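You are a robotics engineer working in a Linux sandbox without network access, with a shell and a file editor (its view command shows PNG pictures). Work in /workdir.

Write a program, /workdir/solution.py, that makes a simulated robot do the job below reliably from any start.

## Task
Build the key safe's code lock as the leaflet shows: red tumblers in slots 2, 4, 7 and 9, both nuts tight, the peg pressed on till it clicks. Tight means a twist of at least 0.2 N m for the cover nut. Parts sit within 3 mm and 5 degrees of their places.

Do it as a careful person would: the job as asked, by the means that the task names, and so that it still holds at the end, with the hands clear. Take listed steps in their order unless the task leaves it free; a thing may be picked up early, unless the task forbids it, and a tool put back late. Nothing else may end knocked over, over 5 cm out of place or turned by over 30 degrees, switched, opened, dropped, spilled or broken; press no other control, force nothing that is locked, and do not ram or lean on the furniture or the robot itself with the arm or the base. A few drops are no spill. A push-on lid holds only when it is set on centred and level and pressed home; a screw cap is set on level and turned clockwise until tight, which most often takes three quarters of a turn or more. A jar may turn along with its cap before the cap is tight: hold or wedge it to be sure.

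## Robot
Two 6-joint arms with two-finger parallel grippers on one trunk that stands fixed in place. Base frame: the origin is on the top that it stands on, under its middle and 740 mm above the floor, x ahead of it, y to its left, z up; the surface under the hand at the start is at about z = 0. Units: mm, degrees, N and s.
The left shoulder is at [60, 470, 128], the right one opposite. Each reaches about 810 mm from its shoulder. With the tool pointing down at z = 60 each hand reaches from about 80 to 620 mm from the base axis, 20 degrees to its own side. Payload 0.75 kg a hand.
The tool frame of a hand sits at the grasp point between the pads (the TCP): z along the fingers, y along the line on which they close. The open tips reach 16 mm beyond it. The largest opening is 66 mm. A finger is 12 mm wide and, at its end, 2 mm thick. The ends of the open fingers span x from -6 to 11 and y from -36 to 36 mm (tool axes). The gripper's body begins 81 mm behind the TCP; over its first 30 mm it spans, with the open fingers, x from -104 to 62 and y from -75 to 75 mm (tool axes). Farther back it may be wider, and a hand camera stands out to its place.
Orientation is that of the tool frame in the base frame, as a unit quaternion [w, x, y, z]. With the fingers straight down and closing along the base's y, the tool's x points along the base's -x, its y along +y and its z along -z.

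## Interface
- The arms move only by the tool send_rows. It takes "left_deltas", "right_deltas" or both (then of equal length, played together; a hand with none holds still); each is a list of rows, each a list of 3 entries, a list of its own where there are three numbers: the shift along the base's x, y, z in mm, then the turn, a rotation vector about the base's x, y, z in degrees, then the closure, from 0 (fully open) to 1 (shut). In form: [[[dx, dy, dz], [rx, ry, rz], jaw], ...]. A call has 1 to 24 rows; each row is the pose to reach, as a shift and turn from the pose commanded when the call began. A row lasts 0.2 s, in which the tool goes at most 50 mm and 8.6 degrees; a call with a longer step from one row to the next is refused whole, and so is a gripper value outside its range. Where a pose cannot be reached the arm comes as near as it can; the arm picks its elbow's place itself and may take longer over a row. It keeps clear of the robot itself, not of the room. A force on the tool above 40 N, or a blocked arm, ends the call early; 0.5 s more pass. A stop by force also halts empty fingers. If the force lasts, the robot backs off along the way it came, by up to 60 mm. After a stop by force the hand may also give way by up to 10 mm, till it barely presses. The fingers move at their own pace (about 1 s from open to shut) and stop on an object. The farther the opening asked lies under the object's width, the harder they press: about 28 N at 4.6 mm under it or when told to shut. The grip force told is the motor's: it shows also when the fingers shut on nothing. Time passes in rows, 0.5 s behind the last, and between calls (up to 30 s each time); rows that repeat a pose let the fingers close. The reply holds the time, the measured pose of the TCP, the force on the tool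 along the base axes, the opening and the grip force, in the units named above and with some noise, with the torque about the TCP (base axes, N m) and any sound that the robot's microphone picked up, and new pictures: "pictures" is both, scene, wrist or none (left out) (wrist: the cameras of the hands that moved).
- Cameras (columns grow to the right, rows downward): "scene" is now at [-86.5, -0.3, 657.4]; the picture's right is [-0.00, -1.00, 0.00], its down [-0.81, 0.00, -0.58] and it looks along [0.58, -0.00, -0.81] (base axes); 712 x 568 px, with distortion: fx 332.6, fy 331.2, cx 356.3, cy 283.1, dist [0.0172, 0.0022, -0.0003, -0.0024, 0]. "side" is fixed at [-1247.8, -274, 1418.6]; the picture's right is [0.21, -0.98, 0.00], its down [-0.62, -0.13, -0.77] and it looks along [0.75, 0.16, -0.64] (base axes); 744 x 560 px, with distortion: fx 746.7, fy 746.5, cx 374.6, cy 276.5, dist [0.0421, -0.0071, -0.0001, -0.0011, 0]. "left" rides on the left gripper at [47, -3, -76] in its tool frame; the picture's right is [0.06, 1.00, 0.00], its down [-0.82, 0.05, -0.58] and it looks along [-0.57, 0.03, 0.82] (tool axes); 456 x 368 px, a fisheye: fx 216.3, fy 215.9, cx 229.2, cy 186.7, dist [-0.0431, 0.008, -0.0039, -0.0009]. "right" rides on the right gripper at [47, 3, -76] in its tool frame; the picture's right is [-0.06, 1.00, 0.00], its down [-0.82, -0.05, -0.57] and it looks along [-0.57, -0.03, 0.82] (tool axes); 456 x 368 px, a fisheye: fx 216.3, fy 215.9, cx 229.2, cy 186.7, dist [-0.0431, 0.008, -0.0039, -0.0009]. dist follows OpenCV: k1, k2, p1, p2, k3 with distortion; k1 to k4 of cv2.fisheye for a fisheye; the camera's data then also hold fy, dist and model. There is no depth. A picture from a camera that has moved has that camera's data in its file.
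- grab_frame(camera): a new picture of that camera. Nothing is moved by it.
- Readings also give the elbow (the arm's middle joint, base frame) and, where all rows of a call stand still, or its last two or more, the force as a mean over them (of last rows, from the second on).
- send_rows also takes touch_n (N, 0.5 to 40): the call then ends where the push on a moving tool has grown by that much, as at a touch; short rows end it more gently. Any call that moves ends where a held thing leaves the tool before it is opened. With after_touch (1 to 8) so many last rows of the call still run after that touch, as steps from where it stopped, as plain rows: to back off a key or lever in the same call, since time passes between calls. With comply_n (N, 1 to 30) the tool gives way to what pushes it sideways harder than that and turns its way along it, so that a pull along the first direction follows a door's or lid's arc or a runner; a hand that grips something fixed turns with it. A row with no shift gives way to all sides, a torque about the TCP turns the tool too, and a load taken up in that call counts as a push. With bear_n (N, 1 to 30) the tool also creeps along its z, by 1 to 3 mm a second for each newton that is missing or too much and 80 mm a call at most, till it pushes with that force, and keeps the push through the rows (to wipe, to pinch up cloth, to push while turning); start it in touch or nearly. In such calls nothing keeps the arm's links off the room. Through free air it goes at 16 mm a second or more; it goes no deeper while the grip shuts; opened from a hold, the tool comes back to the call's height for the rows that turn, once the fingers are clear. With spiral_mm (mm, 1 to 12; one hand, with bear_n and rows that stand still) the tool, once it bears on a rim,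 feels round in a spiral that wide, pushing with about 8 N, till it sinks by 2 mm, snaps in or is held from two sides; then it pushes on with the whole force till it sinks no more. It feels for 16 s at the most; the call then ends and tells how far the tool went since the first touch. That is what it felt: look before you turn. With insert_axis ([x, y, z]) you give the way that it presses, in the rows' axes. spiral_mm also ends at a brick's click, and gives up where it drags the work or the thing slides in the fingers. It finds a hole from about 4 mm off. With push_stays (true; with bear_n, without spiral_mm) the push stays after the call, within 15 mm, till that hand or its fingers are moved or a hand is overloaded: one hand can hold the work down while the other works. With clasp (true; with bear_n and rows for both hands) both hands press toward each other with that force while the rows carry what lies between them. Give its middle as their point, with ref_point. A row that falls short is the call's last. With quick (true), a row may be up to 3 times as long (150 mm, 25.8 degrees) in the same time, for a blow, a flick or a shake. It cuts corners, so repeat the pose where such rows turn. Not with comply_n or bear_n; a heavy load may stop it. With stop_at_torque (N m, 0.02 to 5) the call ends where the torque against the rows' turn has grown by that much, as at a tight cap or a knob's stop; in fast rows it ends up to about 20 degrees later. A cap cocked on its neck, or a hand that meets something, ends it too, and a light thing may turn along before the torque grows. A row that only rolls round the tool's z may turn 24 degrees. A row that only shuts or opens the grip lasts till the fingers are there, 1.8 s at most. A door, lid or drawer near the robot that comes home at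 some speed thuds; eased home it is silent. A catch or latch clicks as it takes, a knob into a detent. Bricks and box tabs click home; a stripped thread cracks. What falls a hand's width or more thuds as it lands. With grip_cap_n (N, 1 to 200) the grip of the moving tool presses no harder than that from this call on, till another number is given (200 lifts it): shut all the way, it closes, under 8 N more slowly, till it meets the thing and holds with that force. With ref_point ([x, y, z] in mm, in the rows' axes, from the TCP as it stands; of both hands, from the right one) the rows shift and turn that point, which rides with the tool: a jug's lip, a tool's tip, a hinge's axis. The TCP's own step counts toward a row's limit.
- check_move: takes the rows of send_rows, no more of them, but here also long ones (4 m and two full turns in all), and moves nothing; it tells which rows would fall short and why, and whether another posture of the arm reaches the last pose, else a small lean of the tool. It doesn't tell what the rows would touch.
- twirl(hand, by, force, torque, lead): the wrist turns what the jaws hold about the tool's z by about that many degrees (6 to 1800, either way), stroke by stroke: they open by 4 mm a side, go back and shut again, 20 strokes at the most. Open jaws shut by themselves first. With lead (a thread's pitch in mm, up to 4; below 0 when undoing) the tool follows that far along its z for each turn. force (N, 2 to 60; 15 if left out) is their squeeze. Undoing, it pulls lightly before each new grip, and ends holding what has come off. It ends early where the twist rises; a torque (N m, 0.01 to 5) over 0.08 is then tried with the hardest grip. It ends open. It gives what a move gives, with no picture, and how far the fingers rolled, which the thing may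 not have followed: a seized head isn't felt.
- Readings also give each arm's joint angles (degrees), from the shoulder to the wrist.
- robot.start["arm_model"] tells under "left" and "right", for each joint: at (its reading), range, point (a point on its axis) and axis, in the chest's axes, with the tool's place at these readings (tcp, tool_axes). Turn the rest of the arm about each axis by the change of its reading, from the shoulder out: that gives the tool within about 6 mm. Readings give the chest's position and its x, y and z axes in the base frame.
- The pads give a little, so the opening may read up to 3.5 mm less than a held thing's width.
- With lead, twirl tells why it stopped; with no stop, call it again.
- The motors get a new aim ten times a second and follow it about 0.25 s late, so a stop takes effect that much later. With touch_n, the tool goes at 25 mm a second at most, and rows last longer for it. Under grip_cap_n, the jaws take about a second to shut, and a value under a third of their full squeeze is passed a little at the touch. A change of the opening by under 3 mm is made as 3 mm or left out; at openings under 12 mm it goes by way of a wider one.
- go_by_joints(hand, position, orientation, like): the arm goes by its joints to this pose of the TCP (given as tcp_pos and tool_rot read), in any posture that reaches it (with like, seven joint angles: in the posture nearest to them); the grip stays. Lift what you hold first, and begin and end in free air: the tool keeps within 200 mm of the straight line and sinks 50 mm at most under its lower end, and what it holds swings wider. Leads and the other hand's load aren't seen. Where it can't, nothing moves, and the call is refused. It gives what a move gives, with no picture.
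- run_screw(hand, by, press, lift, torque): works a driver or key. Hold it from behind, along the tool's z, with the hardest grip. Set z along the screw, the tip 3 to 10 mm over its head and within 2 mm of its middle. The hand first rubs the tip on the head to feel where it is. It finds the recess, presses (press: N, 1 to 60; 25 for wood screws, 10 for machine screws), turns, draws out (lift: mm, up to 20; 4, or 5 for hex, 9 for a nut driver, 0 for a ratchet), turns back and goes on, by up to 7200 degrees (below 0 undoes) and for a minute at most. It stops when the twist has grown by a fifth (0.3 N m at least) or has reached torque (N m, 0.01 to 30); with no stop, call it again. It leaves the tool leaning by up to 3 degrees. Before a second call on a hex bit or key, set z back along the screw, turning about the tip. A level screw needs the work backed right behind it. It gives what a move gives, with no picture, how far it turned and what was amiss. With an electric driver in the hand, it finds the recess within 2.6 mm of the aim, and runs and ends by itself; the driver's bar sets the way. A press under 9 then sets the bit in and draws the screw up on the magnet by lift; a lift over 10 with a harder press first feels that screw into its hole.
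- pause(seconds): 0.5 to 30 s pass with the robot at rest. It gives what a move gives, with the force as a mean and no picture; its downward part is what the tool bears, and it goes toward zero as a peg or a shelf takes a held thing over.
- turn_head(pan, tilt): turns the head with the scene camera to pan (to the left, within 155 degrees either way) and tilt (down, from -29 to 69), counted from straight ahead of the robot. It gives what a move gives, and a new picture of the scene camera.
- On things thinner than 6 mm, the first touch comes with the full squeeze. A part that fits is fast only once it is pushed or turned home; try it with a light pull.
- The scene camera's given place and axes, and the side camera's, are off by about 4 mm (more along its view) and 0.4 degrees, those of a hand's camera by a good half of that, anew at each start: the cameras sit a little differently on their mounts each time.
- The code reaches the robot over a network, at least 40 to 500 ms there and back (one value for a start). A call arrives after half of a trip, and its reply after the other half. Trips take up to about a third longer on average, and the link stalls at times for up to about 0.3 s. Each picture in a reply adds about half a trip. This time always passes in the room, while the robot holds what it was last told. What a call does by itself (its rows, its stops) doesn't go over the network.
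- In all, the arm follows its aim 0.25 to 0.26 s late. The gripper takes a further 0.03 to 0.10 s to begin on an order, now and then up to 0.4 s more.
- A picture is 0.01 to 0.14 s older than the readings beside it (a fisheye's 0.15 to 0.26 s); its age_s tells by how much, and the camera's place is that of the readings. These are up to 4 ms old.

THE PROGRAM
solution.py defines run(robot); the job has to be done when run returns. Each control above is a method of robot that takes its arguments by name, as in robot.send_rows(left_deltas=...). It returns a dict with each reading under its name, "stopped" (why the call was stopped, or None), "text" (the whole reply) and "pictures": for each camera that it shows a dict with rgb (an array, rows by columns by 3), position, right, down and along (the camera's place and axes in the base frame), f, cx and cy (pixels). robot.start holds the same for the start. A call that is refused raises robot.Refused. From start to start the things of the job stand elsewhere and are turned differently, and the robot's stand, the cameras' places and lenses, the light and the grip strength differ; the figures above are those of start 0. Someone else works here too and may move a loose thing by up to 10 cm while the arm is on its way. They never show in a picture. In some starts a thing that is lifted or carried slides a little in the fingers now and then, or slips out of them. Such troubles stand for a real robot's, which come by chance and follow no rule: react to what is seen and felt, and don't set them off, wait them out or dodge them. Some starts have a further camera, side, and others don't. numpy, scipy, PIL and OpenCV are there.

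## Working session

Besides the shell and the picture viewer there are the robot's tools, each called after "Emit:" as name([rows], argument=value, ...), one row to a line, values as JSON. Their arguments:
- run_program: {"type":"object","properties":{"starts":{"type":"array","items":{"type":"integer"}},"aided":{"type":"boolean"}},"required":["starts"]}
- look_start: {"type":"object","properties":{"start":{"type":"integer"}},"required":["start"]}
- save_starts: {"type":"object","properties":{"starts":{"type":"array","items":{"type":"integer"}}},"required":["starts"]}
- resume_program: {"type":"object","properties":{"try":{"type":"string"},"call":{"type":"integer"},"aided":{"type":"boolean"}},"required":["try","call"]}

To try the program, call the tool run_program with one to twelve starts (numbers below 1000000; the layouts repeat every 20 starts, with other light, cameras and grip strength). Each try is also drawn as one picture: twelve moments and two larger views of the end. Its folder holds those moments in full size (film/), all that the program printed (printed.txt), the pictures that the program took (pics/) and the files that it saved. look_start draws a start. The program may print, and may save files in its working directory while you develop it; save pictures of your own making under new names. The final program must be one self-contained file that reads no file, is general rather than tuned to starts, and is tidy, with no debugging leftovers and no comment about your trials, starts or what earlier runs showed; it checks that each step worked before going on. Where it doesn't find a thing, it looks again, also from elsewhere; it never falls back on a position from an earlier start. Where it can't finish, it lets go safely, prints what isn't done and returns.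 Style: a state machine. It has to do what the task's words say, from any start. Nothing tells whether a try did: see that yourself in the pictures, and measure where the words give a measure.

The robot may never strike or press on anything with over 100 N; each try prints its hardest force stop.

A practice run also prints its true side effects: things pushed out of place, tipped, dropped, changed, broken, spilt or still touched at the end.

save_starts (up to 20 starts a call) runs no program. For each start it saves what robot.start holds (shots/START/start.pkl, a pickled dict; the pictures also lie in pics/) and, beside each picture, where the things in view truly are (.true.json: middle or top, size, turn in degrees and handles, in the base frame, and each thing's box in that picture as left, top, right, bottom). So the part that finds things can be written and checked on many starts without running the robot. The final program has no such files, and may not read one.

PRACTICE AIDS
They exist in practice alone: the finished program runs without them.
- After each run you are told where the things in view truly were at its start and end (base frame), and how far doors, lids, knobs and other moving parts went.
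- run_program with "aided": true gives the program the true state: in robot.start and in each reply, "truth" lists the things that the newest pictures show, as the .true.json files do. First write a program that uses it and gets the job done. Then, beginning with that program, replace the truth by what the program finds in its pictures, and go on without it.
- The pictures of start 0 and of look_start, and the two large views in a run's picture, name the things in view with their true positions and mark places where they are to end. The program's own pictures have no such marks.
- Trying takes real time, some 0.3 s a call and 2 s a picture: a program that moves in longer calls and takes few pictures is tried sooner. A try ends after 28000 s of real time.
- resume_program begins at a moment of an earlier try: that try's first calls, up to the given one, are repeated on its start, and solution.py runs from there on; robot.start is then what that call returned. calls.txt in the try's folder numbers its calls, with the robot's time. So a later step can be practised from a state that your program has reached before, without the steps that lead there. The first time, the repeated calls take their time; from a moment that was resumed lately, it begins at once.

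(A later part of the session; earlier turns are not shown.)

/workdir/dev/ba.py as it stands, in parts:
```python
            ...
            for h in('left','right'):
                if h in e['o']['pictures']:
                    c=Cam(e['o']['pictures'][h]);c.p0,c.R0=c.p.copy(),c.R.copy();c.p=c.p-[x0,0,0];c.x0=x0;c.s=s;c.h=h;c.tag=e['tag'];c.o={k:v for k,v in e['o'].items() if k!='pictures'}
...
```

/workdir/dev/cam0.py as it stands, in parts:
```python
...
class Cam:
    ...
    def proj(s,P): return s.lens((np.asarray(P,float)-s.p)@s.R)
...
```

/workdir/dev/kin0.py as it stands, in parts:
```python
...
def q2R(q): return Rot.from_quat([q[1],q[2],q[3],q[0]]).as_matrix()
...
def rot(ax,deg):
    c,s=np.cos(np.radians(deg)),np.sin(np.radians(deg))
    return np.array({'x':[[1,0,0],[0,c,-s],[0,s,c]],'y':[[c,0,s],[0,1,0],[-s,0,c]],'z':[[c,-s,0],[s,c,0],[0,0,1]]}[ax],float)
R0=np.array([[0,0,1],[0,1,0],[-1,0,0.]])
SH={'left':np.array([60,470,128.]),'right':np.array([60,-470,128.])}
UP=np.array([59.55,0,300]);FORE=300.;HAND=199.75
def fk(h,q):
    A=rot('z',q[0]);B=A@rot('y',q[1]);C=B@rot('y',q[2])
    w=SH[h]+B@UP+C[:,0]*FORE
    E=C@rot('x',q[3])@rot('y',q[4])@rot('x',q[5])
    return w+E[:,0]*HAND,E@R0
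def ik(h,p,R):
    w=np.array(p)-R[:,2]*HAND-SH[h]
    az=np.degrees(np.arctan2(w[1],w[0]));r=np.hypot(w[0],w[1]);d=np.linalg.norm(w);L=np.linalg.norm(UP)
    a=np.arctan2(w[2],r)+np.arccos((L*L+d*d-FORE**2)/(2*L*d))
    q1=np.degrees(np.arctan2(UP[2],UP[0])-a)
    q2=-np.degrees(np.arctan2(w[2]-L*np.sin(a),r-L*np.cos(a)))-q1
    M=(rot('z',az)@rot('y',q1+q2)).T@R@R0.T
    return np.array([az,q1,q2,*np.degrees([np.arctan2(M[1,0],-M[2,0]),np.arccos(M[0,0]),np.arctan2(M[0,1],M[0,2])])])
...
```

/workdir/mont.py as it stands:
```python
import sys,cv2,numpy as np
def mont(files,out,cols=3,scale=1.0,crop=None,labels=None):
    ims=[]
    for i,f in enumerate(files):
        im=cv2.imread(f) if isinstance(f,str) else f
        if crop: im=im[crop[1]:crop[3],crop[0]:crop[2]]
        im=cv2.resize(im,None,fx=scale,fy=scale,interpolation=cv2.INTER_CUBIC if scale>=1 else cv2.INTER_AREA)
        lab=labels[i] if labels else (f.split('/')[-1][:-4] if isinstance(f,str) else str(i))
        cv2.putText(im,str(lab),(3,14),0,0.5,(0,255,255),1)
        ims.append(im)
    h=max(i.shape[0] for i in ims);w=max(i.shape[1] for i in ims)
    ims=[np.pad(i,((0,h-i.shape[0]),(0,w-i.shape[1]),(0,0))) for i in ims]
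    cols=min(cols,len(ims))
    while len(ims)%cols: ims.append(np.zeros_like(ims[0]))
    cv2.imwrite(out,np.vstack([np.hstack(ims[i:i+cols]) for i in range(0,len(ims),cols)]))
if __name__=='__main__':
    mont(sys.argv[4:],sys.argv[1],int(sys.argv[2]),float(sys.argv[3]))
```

View /workdir/tmp/a.png

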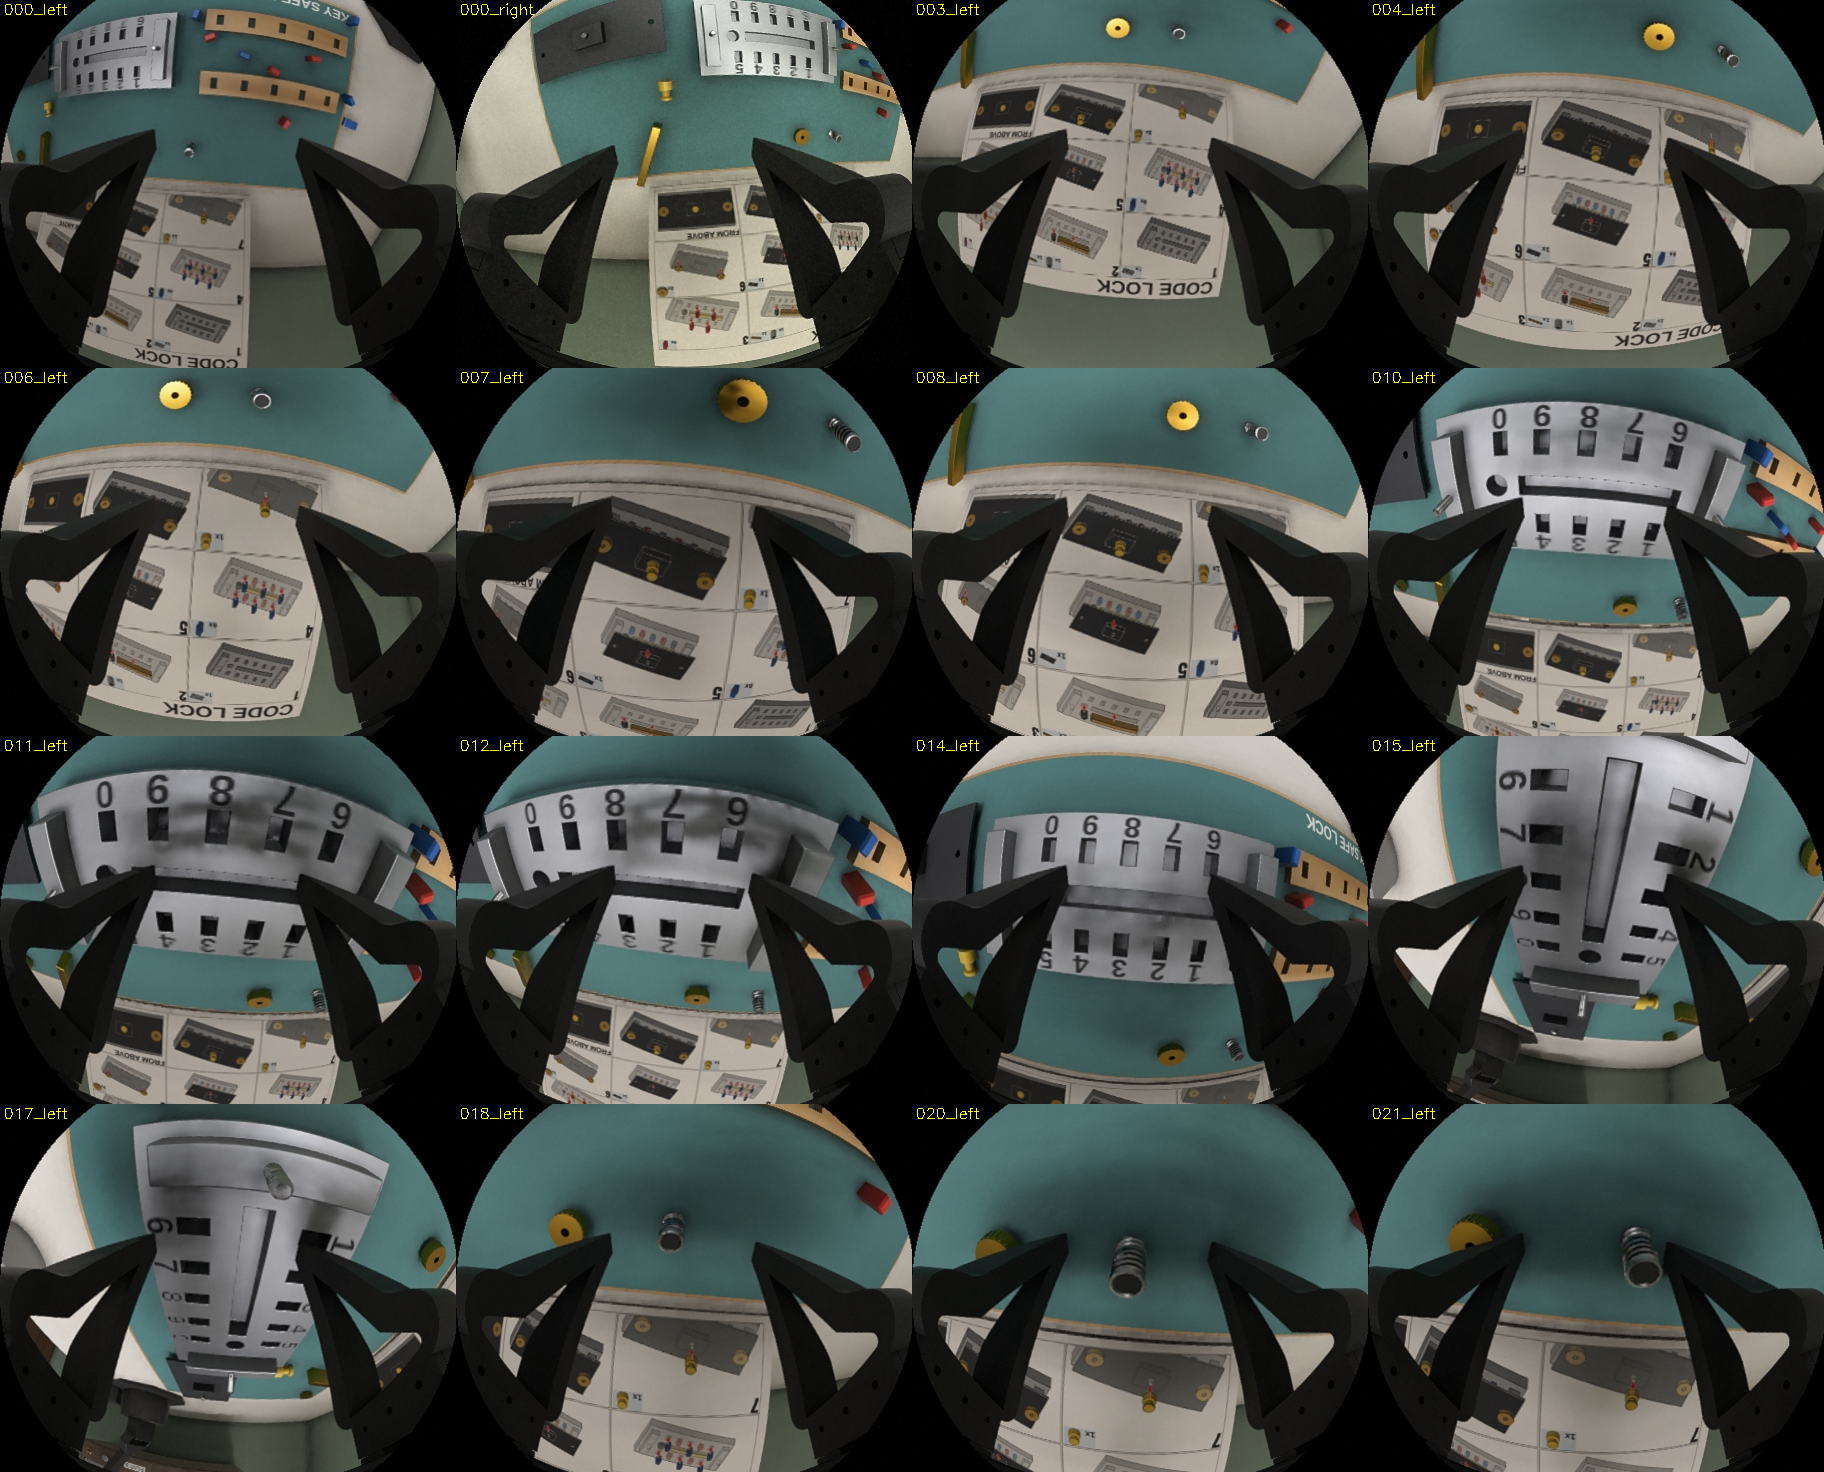

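```bash
cd /workdir && python mont.py tmp/a.png 3 1.3 $(ls runs/002_start0/pics/0{22,24,27,28,30,31}_*.png) && cat > dev/kfit.py <<'E'
import sys; sys.path.insert(0,'/workdir/dev')
from kin0 import *
from scipy.optimize import least_squares
C=pickle.load(open('tmp/cams.pkl','rb'))
np.set_printoptions(precision=2,suppress=True,linewidth=200)
def frames(h,q):
    A=rot('z',q[0]);B=A@rot('y',q[1]);Cc=B@rot('y',q[2]);D=Cc@rot('x',q[3]);E=D@rot('y',q[4]);F=E@rot('x',q[5])
    e=SH[h]+B@UP;w=e+Cc[:,0]*FORE
    return [SH[h],SH[h],e,w,w,w],[np.array([0,0,1.]),A[:,1],A[:,1],Cc[:,0],D[:,1],E[:,0]],F@R0
def grav(h,q):
    P,A,T=frames(h,q)
    ms=[(1,.8,P[1]+(P[2]-P[1])*.7),(2,.32,P[2]+(P[3]-P[2])*.35),(3,.41,P[2]+(P[3]-P[2])*.83),(5,.9,P[3]+T@[-5,0,75])]
    return np.array([sum(np.cross((c-P[j])/1000,[0,0,-9.81*m])@A[j] for k,m,c in ms if k>=j) for j in range(6)])
for s in (0,1,2,4):
  for h in('left','right'):
    cs=[c for c in C if c['s']==s and c['h']==h and c['q'][0]>.5*c['q'][1] and c['q'][0]>100]
    for c in cs:
        p,R=np.array(c['o'][h+'_tcp_pos']),q2R(c['o'][h+'_tool_rot'])
        c['mp']=R.T@(c['p0']-p);c['mR']=R.T@c['R0']
    mp=np.mean([c['mp'] for c in cs],0);mR=Rot.from_matrix([c['mR'] for c in cs]).mean().as_matrix()
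    for c in cs:
        R=c['R0']@mR.T;c['j']=ik(h,c['p0']-R@mp,R);c['g']=grav(h,c['j'])
    def res(x,mask):
        x=x*mask;out=[]
        for c in cs:
            p,R=fk(h,c['j']+x[:6]+x[6:12]*c['g'])
            pc=p+R@(mp+x[12:15]);Rc=R@Rot.from_rotvec(x[15:18],degrees=True).as_matrix()@mR
            B=rot('z',x[20]);pv=B@c['p']+[c['x0']-5+x[18],x[19],0];Rv=B@c['R']
            out.append(np.r_[pc+Rc[:,2]*100-pv-Rv[:,2]*100,Rot.from_matrix(Rc@Rv.T).as_rotvec(degrees=True)*3])
        return np.array(out)
    sig=np.r_[[3]*6,[.1,1,1,5,5,5],[2]*3,[.3]*3,3,3,.3]
    for name,mask in(('off',np.r_[[1]*6,[0]*6,[1]*9]),('grav',np.ones(21))):
        r=least_squares(lambda x:np.r_[res(x,mask).ravel()/.5,x/sig],np.zeros(21),loss='soft_l1')
        e=res(r.x,mask)
        print(s,h,name,len(cs),'rms',np.sqrt((e**2).mean(0))/[1,1,1,3,3,3],'raw',np.abs(res(r.x*0,mask)).mean(0)/[1,1,1,3,3,3])
    print('    ',r.x[:6],r.x[6:12],r.x[12:18],r.x[18:])
E
python dev/kfit.py
```

```text
0 left off 31 rms [1.66 4.16 0.79 0.25 0.29 0.18] raw [5.28 7.17 0.96 0.41 2.   2.75]
0 left grav 31 rms [1.66 4.16 0.76 0.25 0.29 0.18] raw [5.28 7.17 0.96 0.41 2.   2.75]
     [ 0.85 -0.09 -0.18 -2.13  1.2  -1.9 ] [-0.   -0.02  0.03  0.37  0.07  0.03] [-5.47  2.51  2.76 -0.27 -0.35 -0.04] [-2.57 -0.99  0.23]
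0 right off 19 rms [0.51 0.73 0.43 0.12 0.2  0.18] raw [1.46 1.99 0.63 0.96 0.39 2.71]
0 right grav 19 rms [0.44 0.63 0.31 0.11 0.19 0.18] raw [1.46 1.99 0.63 0.96 0.39 2.71]
     [-0.13  0.58 -1.09  0.83 -0.82  2.45] [ 0.   -0.05  0.23  0.5   0.11  0.33] [-1.93  1.28 -1.08  0.04 -0.13 -0.  ] [1.   2.95 0.01]
1 left off 30 rms [1.41 1.27 0.87 0.31 0.29 0.17] raw [3.16 1.26 3.3  1.27 2.39 1.84]
1 left grav 30 rms [1.4  1.24 0.85 0.31 0.29 0.17] raw [3.16 1.26 3.3  1.27 2.39 1.84]
     [-0.69 -0.15 -0.17  2.46 -0.79  0.79] [ 0.    0.03  0.23 -0.06  0.3  -0.45] [-0.22 -0.57 -0.44 -0.25 -0.2   0.02] [-0.36  1.96 -0.03]
1 right off 19 rms [0.28 0.43 0.41 0.1  0.12 0.11] raw [3.34 4.77 1.68 1.56 0.8  0.71]
1 right grav 19 rms [0.26 0.44 0.4  0.11 0.11 0.11] raw [3.34 4.77 1.68 1.56 0.8  0.71]
     [ 0.21  0.43 -0.49  0.02 -1.65 -0.82] [-0.    0.    0.03  0.34  0.2   1.24] [-0.75 -1.46 -3.44 -0.2  -0.17  0.01] [5.61 2.1  0.18]
2 left off 31 rms [2.29 1.75 1.06 0.4  0.43 0.28] raw [1.65 2.56 6.8  0.91 2.45 1.45]
2 left grav 31 rms [2.29 1.73 1.04 0.4  0.43 0.27] raw [1.65 2.56 6.8  0.91 2.45 1.45]
     [ 0.9   0.03 -1.37 -2.84  0.07 -0.17] [ 0.    0.01  0.39  0.41  0.62 -0.51] [-1.95  0.71  5.54 -0.18 -0.12 -0.01] [-0.49 -2.06  0.05]
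2 right off 18 rms [0.5  5.85 0.51 0.12 0.18 0.21] raw [2.75 4.69 2.02 1.44 2.2  1.33]
2 right grav 18 rms [0.45 5.82 0.38 0.13 0.17 0.19] raw [2.75 4.69 2.02 1.44 2.2  1.33]
     [-0.81  1.01 -0.91  1.25  2.57 -1.96] [ 0.   -0.03 -0.01  0.7   0.66 -0.3 ] [ 1.64  3.02 -2.22 -0.    0.1  -0.05] [-3.48  1.16 -0.31]
4 left off 29 rms [1.66 2.08 0.84 0.49 0.4  0.27] raw [1.76 2.68 3.89 0.98 1.72 1.73]
4 left grav 29 rms [1.66 2.07 0.83 0.48 0.4  0.27] raw [1.76 2.68 3.89 0.98 1.72 1.73]
     [ 0.51 -0.27 -0.4  -1.72 -0.22 -0.99] [-0.    0.01  0.17  0.91  0.42  0.21] [-0.87  2.9   3.56  0.19  0.29 -0.04] [-0.97 -0.81  0.07]
4 right off 18 rms [0.7  5.97 0.49 0.12 0.15 0.15] raw [ 3.82 11.77  5.63  1.76  3.47  3.14]
4 right grav 18 rms [0.63 5.94 0.37 0.12 0.14 0.14] raw [ 3.82 11.77  5.63  1.76  3.47  3.14]
     [-1.07  0.36 -1.35  2.62  3.55  2.43] [ 0.   -0.04  0.21  0.71 -0.17  0.82] [-0.19  0.99 -2.41 -0.11 -0.18  0.  ] [-7.31  3.91 -0.49]
```

View /workdir/tmp/a.png

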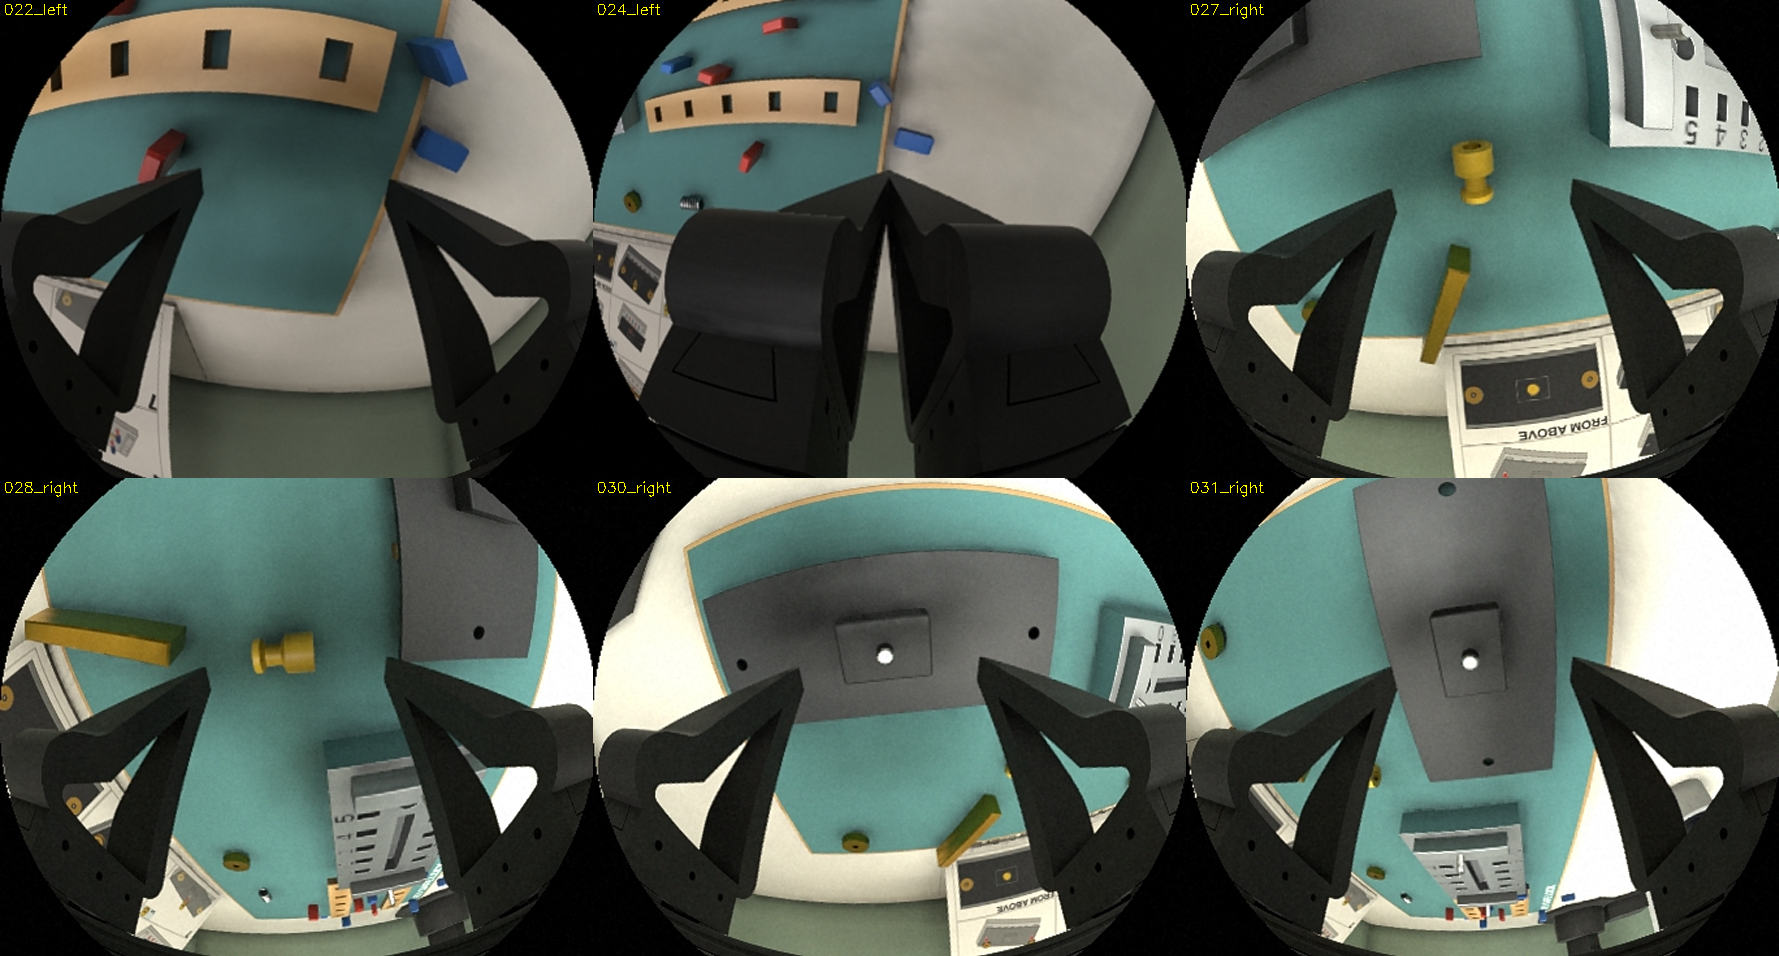

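```bash
cd /workdir && cat >> dev/kfit.py <<'E'
    if s in(1,2) and h=='left' or s==2:
        for c,ee in zip(cs,e): print(c['tag'],ee/[1,1,1,3,3,3],c['j'],c['q'][:2])
E
python dev/kfit.py | sed 's/np.int64//g' | grep -v -e off -e grav | cut -c1-150
```

```text
     [ 0.85 -0.09 -0.18 -2.13  1.2  -1.9 ] [-0.   -0.02  0.03  0.37  0.07  0.03] [-5.47  2.51  2.76 -0.27 -0.35 -0.04] [-2.57 -0.99  0.23]
     [-0.13  0.58 -1.09  0.83 -0.82  2.45] [ 0.   -0.05  0.23  0.5   0.11  0.33] [-1.93  1.28 -1.08  0.04 -0.13 -0.  ] [1.   2.95 0.01]
     [-0.69 -0.15 -0.17  2.46 -0.79  0.79] [ 0.    0.03  0.23 -0.06  0.3  -0.45] [-0.22 -0.57 -0.44 -0.25 -0.2   0.02] [-0.36  1.96 -0.03]
start [ 0.49  0.77 -2.28  0.04  0.02  0.16] [-39.95   4.99  -6.68  -0.05  92.97 -39.8 ] ((229), 230)
pic [ 0.53 -1.22  0.03 -0.04  0.03  0.09] [-68.15  30.77 -28.36   0.42  87.92 -67.97] ((326), 328)
rand [ 0.73 -4.12  1.91 -1.07 -0.09  0.27] [-67.81  32.15 -25.03   2.3   82.7  -68.29] ((295), 295)
rand [-2.99  0.79 -0.14  0.26  0.97  0.11] [-67.84  32.17 -25.22  -0.85  84.34 -68.29] ((301), 306)
rand [ 0.07 -3.84  0.26 -0.68 -0.67 -0.29] [-68.25  32.17 -25.18   0.3   81.79 -68.46] ((297), 301)
rand [-1.92  1.14 -1.52  0.42  0.55 -0.43] [-68.36  32.18 -24.5   -0.22  83.07 -66.51] ((294), 299)
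rand [ 4.31 -0.63 -0.09 -0.53 -0.02  0.46] [-67.68  32.19 -24.46  -0.4   82.02 -66.43] ((296), 300)
rand [-0.39  0.14  0.7   0.2  -0.03 -0.14] [-67.83  32.16 -24.53   1.29  83.71 -66.48] ((301), 302)
rand [-3.91 -1.48  0.05 -0.13  0.57 -0.16] [-68.71  32.07 -24.44  -1.02  84.02 -66.64] ((305), 310)
rand [ 2.76  0.52  0.03  0.03 -0.07  0.28] [-68.38  32.15 -24.55   0.28  83.71 -66.95] ((303), 306)
rand [ 0.63 -1.22  0.29 -0.16 -0.16 -0.11] [-68.39  32.13 -24.54   1.59  82.45 -66.94] ((298), 302)
rand [-0.38  1.4   0.34  0.38  0.19  0.14] [-68.46  32.09 -24.48   2.06  84.78 -67.87] ((304), 304)
pic [-0.01  0.85 -0.21  0.02  0.08 -0.07] [-62.31  12.63  -1.03   1.45  77.46 -62.84] ((376), 381)
pic [-0.08 -0.77  0.46 -0.07 -0.03  0.19] [ -73.63   35.55  -30.31    7.67   83.64 -103.87] ((208), 219)
pic [-0.67  0.15 -0.12  0.14  0.1  -0.03] [ -60.53   16.08   -6.91  -17.91   78.71 -116.4 ] ((313), 325)
pic [ 0.41  0.05 -0.17  0.22  0.12 -0.02] [ -59.43   15.06   -5.73   -6.52   70.72 -147.54] ((307), 321)
pic [ 0.1  -0.99  1.11 -0.17 -0.05 -0.12] [ -76.57   27.55  -16.33   10.07   90.13 -138.06] ((262), 273)
pic [-0.54  0.35 -0.38 -0.01  0.14 -0.  ] [-61.96  27.95 -25.02  -6.08  81.48 -82.23] ((245), 248)
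pic [ 0.24 -0.3  -1.64  0.27  0.14 -0.12] [-54.32  44.14 -44.17 -19.09 103.93 -38.55] ((324), 325)
pic [ 0.29  0.1  -0.05 -0.04  0.1  -0.01] [-68.35  32.36 -25.23   7.19  76.87 -10.48] ((149), 150)
pic [-0.17  0.44  0.2  -0.17 -0.04 -0.15] [-65.84  16.26  -3.82   5.22  91.91  23.57] ((388), 395)
pic [-0.12 -0.07  0.68 -0.13  0.2  -0.11] [-69.16  15.65  -6.17  -0.29  69.1   39.67] ((218), 221)
pic [ 0.09  0.42 -0.27 -0.23  0.1   0.05] [-62.93  30.6  -28.15  -3.61  88.28  17.77] ((169), 171)
pic [-0.15  0.21 -1.06  0.04  0.04  0.06] [-54.93  39.21 -34.14 -22.22  99.28 -37.86] ((329), 334)
pic [ 0.17  0.26 -0.01  0.1  -0.18  0.03] [-54.89  16.16   3.68 -16.88  85.66 -51.19] ((272), 280)
pic [-0.27  0.16 -0.42  0.03 -0.   -0.  ] [-52.88  19.19  -4.04 -20.18  72.44 -68.41] ((297), 307)
pic [ 0.61 -0.17  0.83 -0.01  0.11 -0.02] [-72.81  19.97  -7.43  12.67  68.92 -75.55] ((297), 303)
pic [-1.05  0.17  0.08  0.21  0.43 -0.05] [-53.57  -4.62  26.43   0.22  68.28 -53.55] ((274), 275)
pic [-0.29 -0.89  1.06 -0.29 -0.31 -0.05] [-71.57 -10.09  32.16   0.35  68.19 -71.83] ((216), 221)
pic [ 0.21 -0.05 -1.38 -0.01  0.01 -0.19] [-28.16   3.01  16.95  -0.1   70.01 -28.13] ((114), 116)
     [ 0.21  0.43 -0.49  0.02 -1.65 -0.82] [-0.    0.    0.03  0.34  0.2   1.24] [-0.75 -1.46 -3.44 -0.2  -0.17  0.01] [5.61 2.1  0.18]
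     [ 0.9   0.03 -1.37 -2.84  0.07 -0.17] [ 0.    0.01  0.39  0.41  0.62 -0.51] [-1.95  0.71  5.54 -0.18 -0.12 -0.01] [-0.49 -2.06  0.05]
start [ 0.06 -0.04 -0.42  0.    0.12 -0.  ] [-51.88  16.91 -22.95  -0.04  97.4  -51.56] ((335), 336)
pic [-0.02 -1.11  0.14  0.06  0.01  0.01] [-67.94  30.76 -29.28   0.44  88.75 -67.86] ((298), 308)
rand [ 2.08 -5.56  4.45 -1.43 -0.5   0.74] [-67.78  31.73 -24.88   2.36  83.03 -68.04] ((285), 294)
rand [-6.08  0.63 -1.5   0.15  1.63  0.15] [-67.81  31.74 -24.74  -1.34  84.06 -68.12] ((273), 282)
rand [ 1.   -4.05  0.26 -0.86 -0.83 -0.27] [-68.07  31.72 -24.7   -0.12  81.84 -68.09] ((270), 280)
rand [-3.32  2.51 -1.89  0.74  0.65 -0.72] [-68.37  31.74 -24.32  -0.38  83.03 -66.97] ((284), 293)
rand [ 3.36  0.65  0.1  -0.13 -0.17  0.37] [-67.93  31.7  -24.12  -0.36  82.28 -66.77] ((281), 290)
rand [ 1.87  2.4   1.36  0.51 -0.47 -0.14] [-67.77  31.57 -24.11   1.29  83.31 -66.55] ((287), 296)
rand [-7.88 -2.49  0.3  -0.18  0.97 -0.43] [-68.63  31.51 -24.14  -1.09  83.89 -66.57] ((281), 292)
rand [ 4.38  1.99 -0.    0.23 -0.41  0.32] [-68.28  31.52 -24.11   0.17  83.63 -66.93] ((289), 299)
rand [ 0.4  -0.05  0.25 -0.01 -0.18 -0.07] [-68.26  31.5  -24.11   1.35  82.55 -66.9 ] ((289), 300)
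rand [-1.6   3.29  0.29  0.97  0.22  0.19] [-68.41  31.53 -24.15   1.92  84.69 -68.06] ((288), 298)
pic [-1.01  1.22 -0.69  0.1   0.13 -0.05] [-62.4   12.04  -0.48   1.38  77.04 -62.83] ((348), 350)
pic [-0.37 -1.55  0.45 -0.1   0.14  0.28] [ -73.78   35.    -29.27    7.51   82.75 -104.18] ((206), 207)
pic [-1.5   0.37 -0.35  0.03  0.11  0.06] [ -60.6    15.57   -6.62  -17.72   78.3  -116.14] ((313), 318)
pic [ 0.1   0.3  -0.11  0.24 -0.01  0.06] [ -59.52   14.74   -5.57   -6.21   70.65 -147.78] ((337), 347)
pic [-0.03 -1.33 -0.15 -0.09  0.02 -0.14] [ -76.59   27.73  -16.81   10.29   90.01 -137.93] ((263), 265)
pic [-0.87 -0.24  0.03 -0.05  0.18 -0.24] [-62.04  28.22 -25.58  -6.33  81.68 -82.02] ((231), 235)
pic [ 0.37 -0.09  0.07 -0.09 -0.12 -0.12] [-54.23  43.96 -44.15 -19.14 103.97 -38.91] ((348), 358)
pic [ 0.19  0.82 -0.69  0.08 -0.02 -0.16] [-68.4   32.78 -26.48   7.01  77.84 -10.24] ((145), 147)
pic [-0.25  0.8  -0.2   0.    0.08 -0.2 ] [-66.02  16.85  -4.57   4.79  91.98  23.4 ] ((360), 363)
pic [-0.35 -0.57  0.67  0.03 -0.04 -0.23] [-69.17  15.86  -7.07  -0.08  70.13  39.27] ((210), 221)
pic [ 0.06  0.21 -0.25 -0.05  0.08  0.09] [-62.9   30.46 -28.04  -3.68  88.13  17.56] ((182), 183)
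pic [ 0.03  0.15 -1.65  0.09 -0.03  0.35] [-54.74  38.91 -33.48 -22.47  99.   -37.59] ((307), 315)
pic [-0.19  0.29  0.11  0.06 -0.25  0.15] [-54.87  16.35   2.6  -17.    86.45 -51.52] ((282), 285)
pic [ 0.72 -0.82  0.1  -0.23 -0.14  0.34] [-53.1   19.22  -4.19 -20.2   72.25 -68.56] ((322), 325)
pic [ 1.28 -0.28  0.22 -0.07 -0.24 -0.14] [-72.48  19.96  -7.87  12.24  68.93 -75.12] ((281), 283)
pic [-1.16  0.32  0.11  0.04  0.18 -0.04] [-53.17  -4.93  26.4    0.18  68.06 -53.09] ((299), 303)
pic [-0.54 -0.44  0.87 -0.05 -0.04  0.1 ] [-72.17 -10.61  32.08   0.54  68.05 -72.17] ((236), 237)
pic [ 0.83 -0.88 -0.08 -0.06  0.03 -0.13] [-27.81   2.84  17.26  -0.52  69.7  -27.59] ((137), 143)
pic [ 0.83 -0.91 -0.06  0.04  0.19  0.17] [-47.26  29.65 -22.21  -0.19  82.49 -47.03] ((135), 138)
     [-0.81  1.01 -0.91  1.25  2.57 -1.96] [ 0.   -0.03 -0.01  0.7   0.66 -0.3 ] [ 1.64  3.02 -2.22 -0.    0.1  -0.05] [-3.48  1.16 -0.31]
start [ 0.76 -0.59  0.08 -0.1   0.2   0.02] [ 51.58  15.6  -29.01   0.02 104.64  51.03] ((245), 257)
pic [ 0.02  0.73 -0.26  0.15 -0.02 -0.01] [ 67.84  30.29 -28.81  -0.33  88.81  67.74] ((302), 315)
pic [-1.46 -1.23 -0.28  0.01  0.2   0.11] [59.23 18.77 -9.41 12.06 80.37 58.47] ((306), 318)
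pic [ 0.09  0.05 -0.31 -0.06  0.1  -0.06] [ 57.33  33.23 -26.04  17.69  89.46  84.78] ((231), 234)
pic [ 0.07  0.19 -0.44 -0.21 -0.19 -0.18] [ 70.27  28.5  -19.95  13.29  71.15 127.01] ((253), 257)
pic [-0.18 -0.66  0.21 -0.22  0.06 -0.21] [ 57.43   4.73  17.77   5.78  56.93 144.46] ((107), 109)
pic [-0.48  1.25  0.42  0.1  -0.17  0.1 ] [ 71.12  39.97 -37.81   7.39  90.69 131.18] ((211), 216)
pic [-0.13 -0.5  -0.28  0.07  0.03  0.37] [ 69.57  24.29  -7.9  -18.23  81.73  93.95] ((157), 171)
pic [ 0.13  0.31  0.31 -0.01 -0.02  0.28] [ 60.62  30.7  -21.45  24.61  95.7   42.83] ((167), 177)
pic [ 0.02  0.22 -0.57  0.07 -0.35  0.29] [ 73.14  22.98  -6.68  -6.28  83.41 -15.47] ((283), 292)
pic [ -0.01 -24.55  -0.08   0.06  -0.05   0.15] [ 71.31  25.64 -11.39  -6.97  92.01 -37.43] ((165), 228)
pic [ 0.28 -0.2   0.3   0.11  0.1  -0.11] [ 64.54  18.35  -3.85  -9.07  88.64 -16.04] ((308), 311)
pic [-0.04  0.83  0.39  0.14 -0.01 -0.26] [64.28  4.45 19.11 -3.73 58.78 16.07] ((184), 193)
pic [ 0.1   0.92 -0.06 -0.09  0.23 -0.26] [ 73.38  24.27 -10.67 -12.31  60.36  56.51] ((265), 272)
pic [-0.25 -0.87  0.32 -0.25  0.18  0.09] [62.2  12.17 -1.83 13.35 91.06 60.32] ((168), 178)
pic [ 0.53  0.72 -0.62  0.09 -0.18 -0.24] [60.74 18.97 -2.63 22.52 80.54 74.85] ((202), 206)
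pic [ 0.15 -0.08  0.64  0.14 -0.16  0.05] [ 80.45  39.67 -42.3  -15.85  97.78  79.98] ((291), 301)
pic [-0.29 -0.03  0.54 -0.07  0.3   0.07] [53.16 -4.99 26.7  -0.25 68.47 53.39] ((221), 226)
     [ 0.51 -0.27 -0.4  -1.72 -0.22 -0.99] [-0.    0.01  0.17  0.91  0.42  0.21] [-0.87  2.9   3.56  0.19  0.29 -0.04] [-0.97 -0.81  0.07]
     [-1.07  0.36 -1.35  2.62  3.55  2.43] [ 0.   -0.04  0.21  0.71 -0.17  0.82] [-0.19  0.99 -2.41 -0.11 -0.18  0.  ] [-7.31  3.91 -0.49]
```

```bash
cd /workdir && awk '/tumbler/{print $10}' tmp/truth.txt | sort | uniq -c; cat > tmp/an.py <<'E'
import sys; sys.path.insert(0,'/workdir/dev'); sys.path.insert(0,'.')
from kin0 import *; from cam0 import *; from mont import mont
np.set_printoptions(precision=2,suppress=True,linewidth=200)
ims=[]
for sg in(-1,1):
    acc=0
    for s in range(20):
        o=pickle.load(open(f'shots/{s}/start.pkl','rb'))
        for h in('left','right'):
            c=Cam(o['pictures'][h]);p,R=np.array(o[h+'_tcp_pos']),q2R(o[h+'_tool_rot']);c.p=R.T@(c.p-p);c.R=R.T@c.R
            Z,X=np.meshgrid(np.arange(30,-90,-.2),np.arange(-50,50,.2),indexing='ij')
            uv=c.proj(np.stack([X,X*0+33*sg,Z],-1)).astype('float32')
            im=cv2.remap(c.rgb,uv[...,0],uv[...,1],cv2.INTER_CUBIC).astype(float)
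            acc=acc+im/40
            if s==3 and h=='right': one=im
    for a in(acc,one):
        im=(np.clip(a/255,0,1)**.45*255).astype('uint8')[...,::-1].copy()
        for x in range(-40,50,10):
            cv2.putText(im,str(x),((x+50)*5-8,30),0,.4,(0,0,255))
            for z in range(-80,30,10): cv2.circle(im,((x+50)*5,(30-z)*5),1,(255,0,255),-1);cv2.putText(im,str(z),(0,(30-z)*5+4),0,.4,(0,0,255))
        ims.append(im)
mont(ims,'tmp/a.png',4)
a=[cv2.imread(f'runs/002_start0/pics/{k}_left.png') for k in('022','024')]
a=[((i/255.)**.4*255).astype('uint8') for i in a]
mont(a,'tmp/b.png',2,2,crop=(0,100,456,368))
E
python tmp/an.py
```

```text
    172 0
     28 90
```

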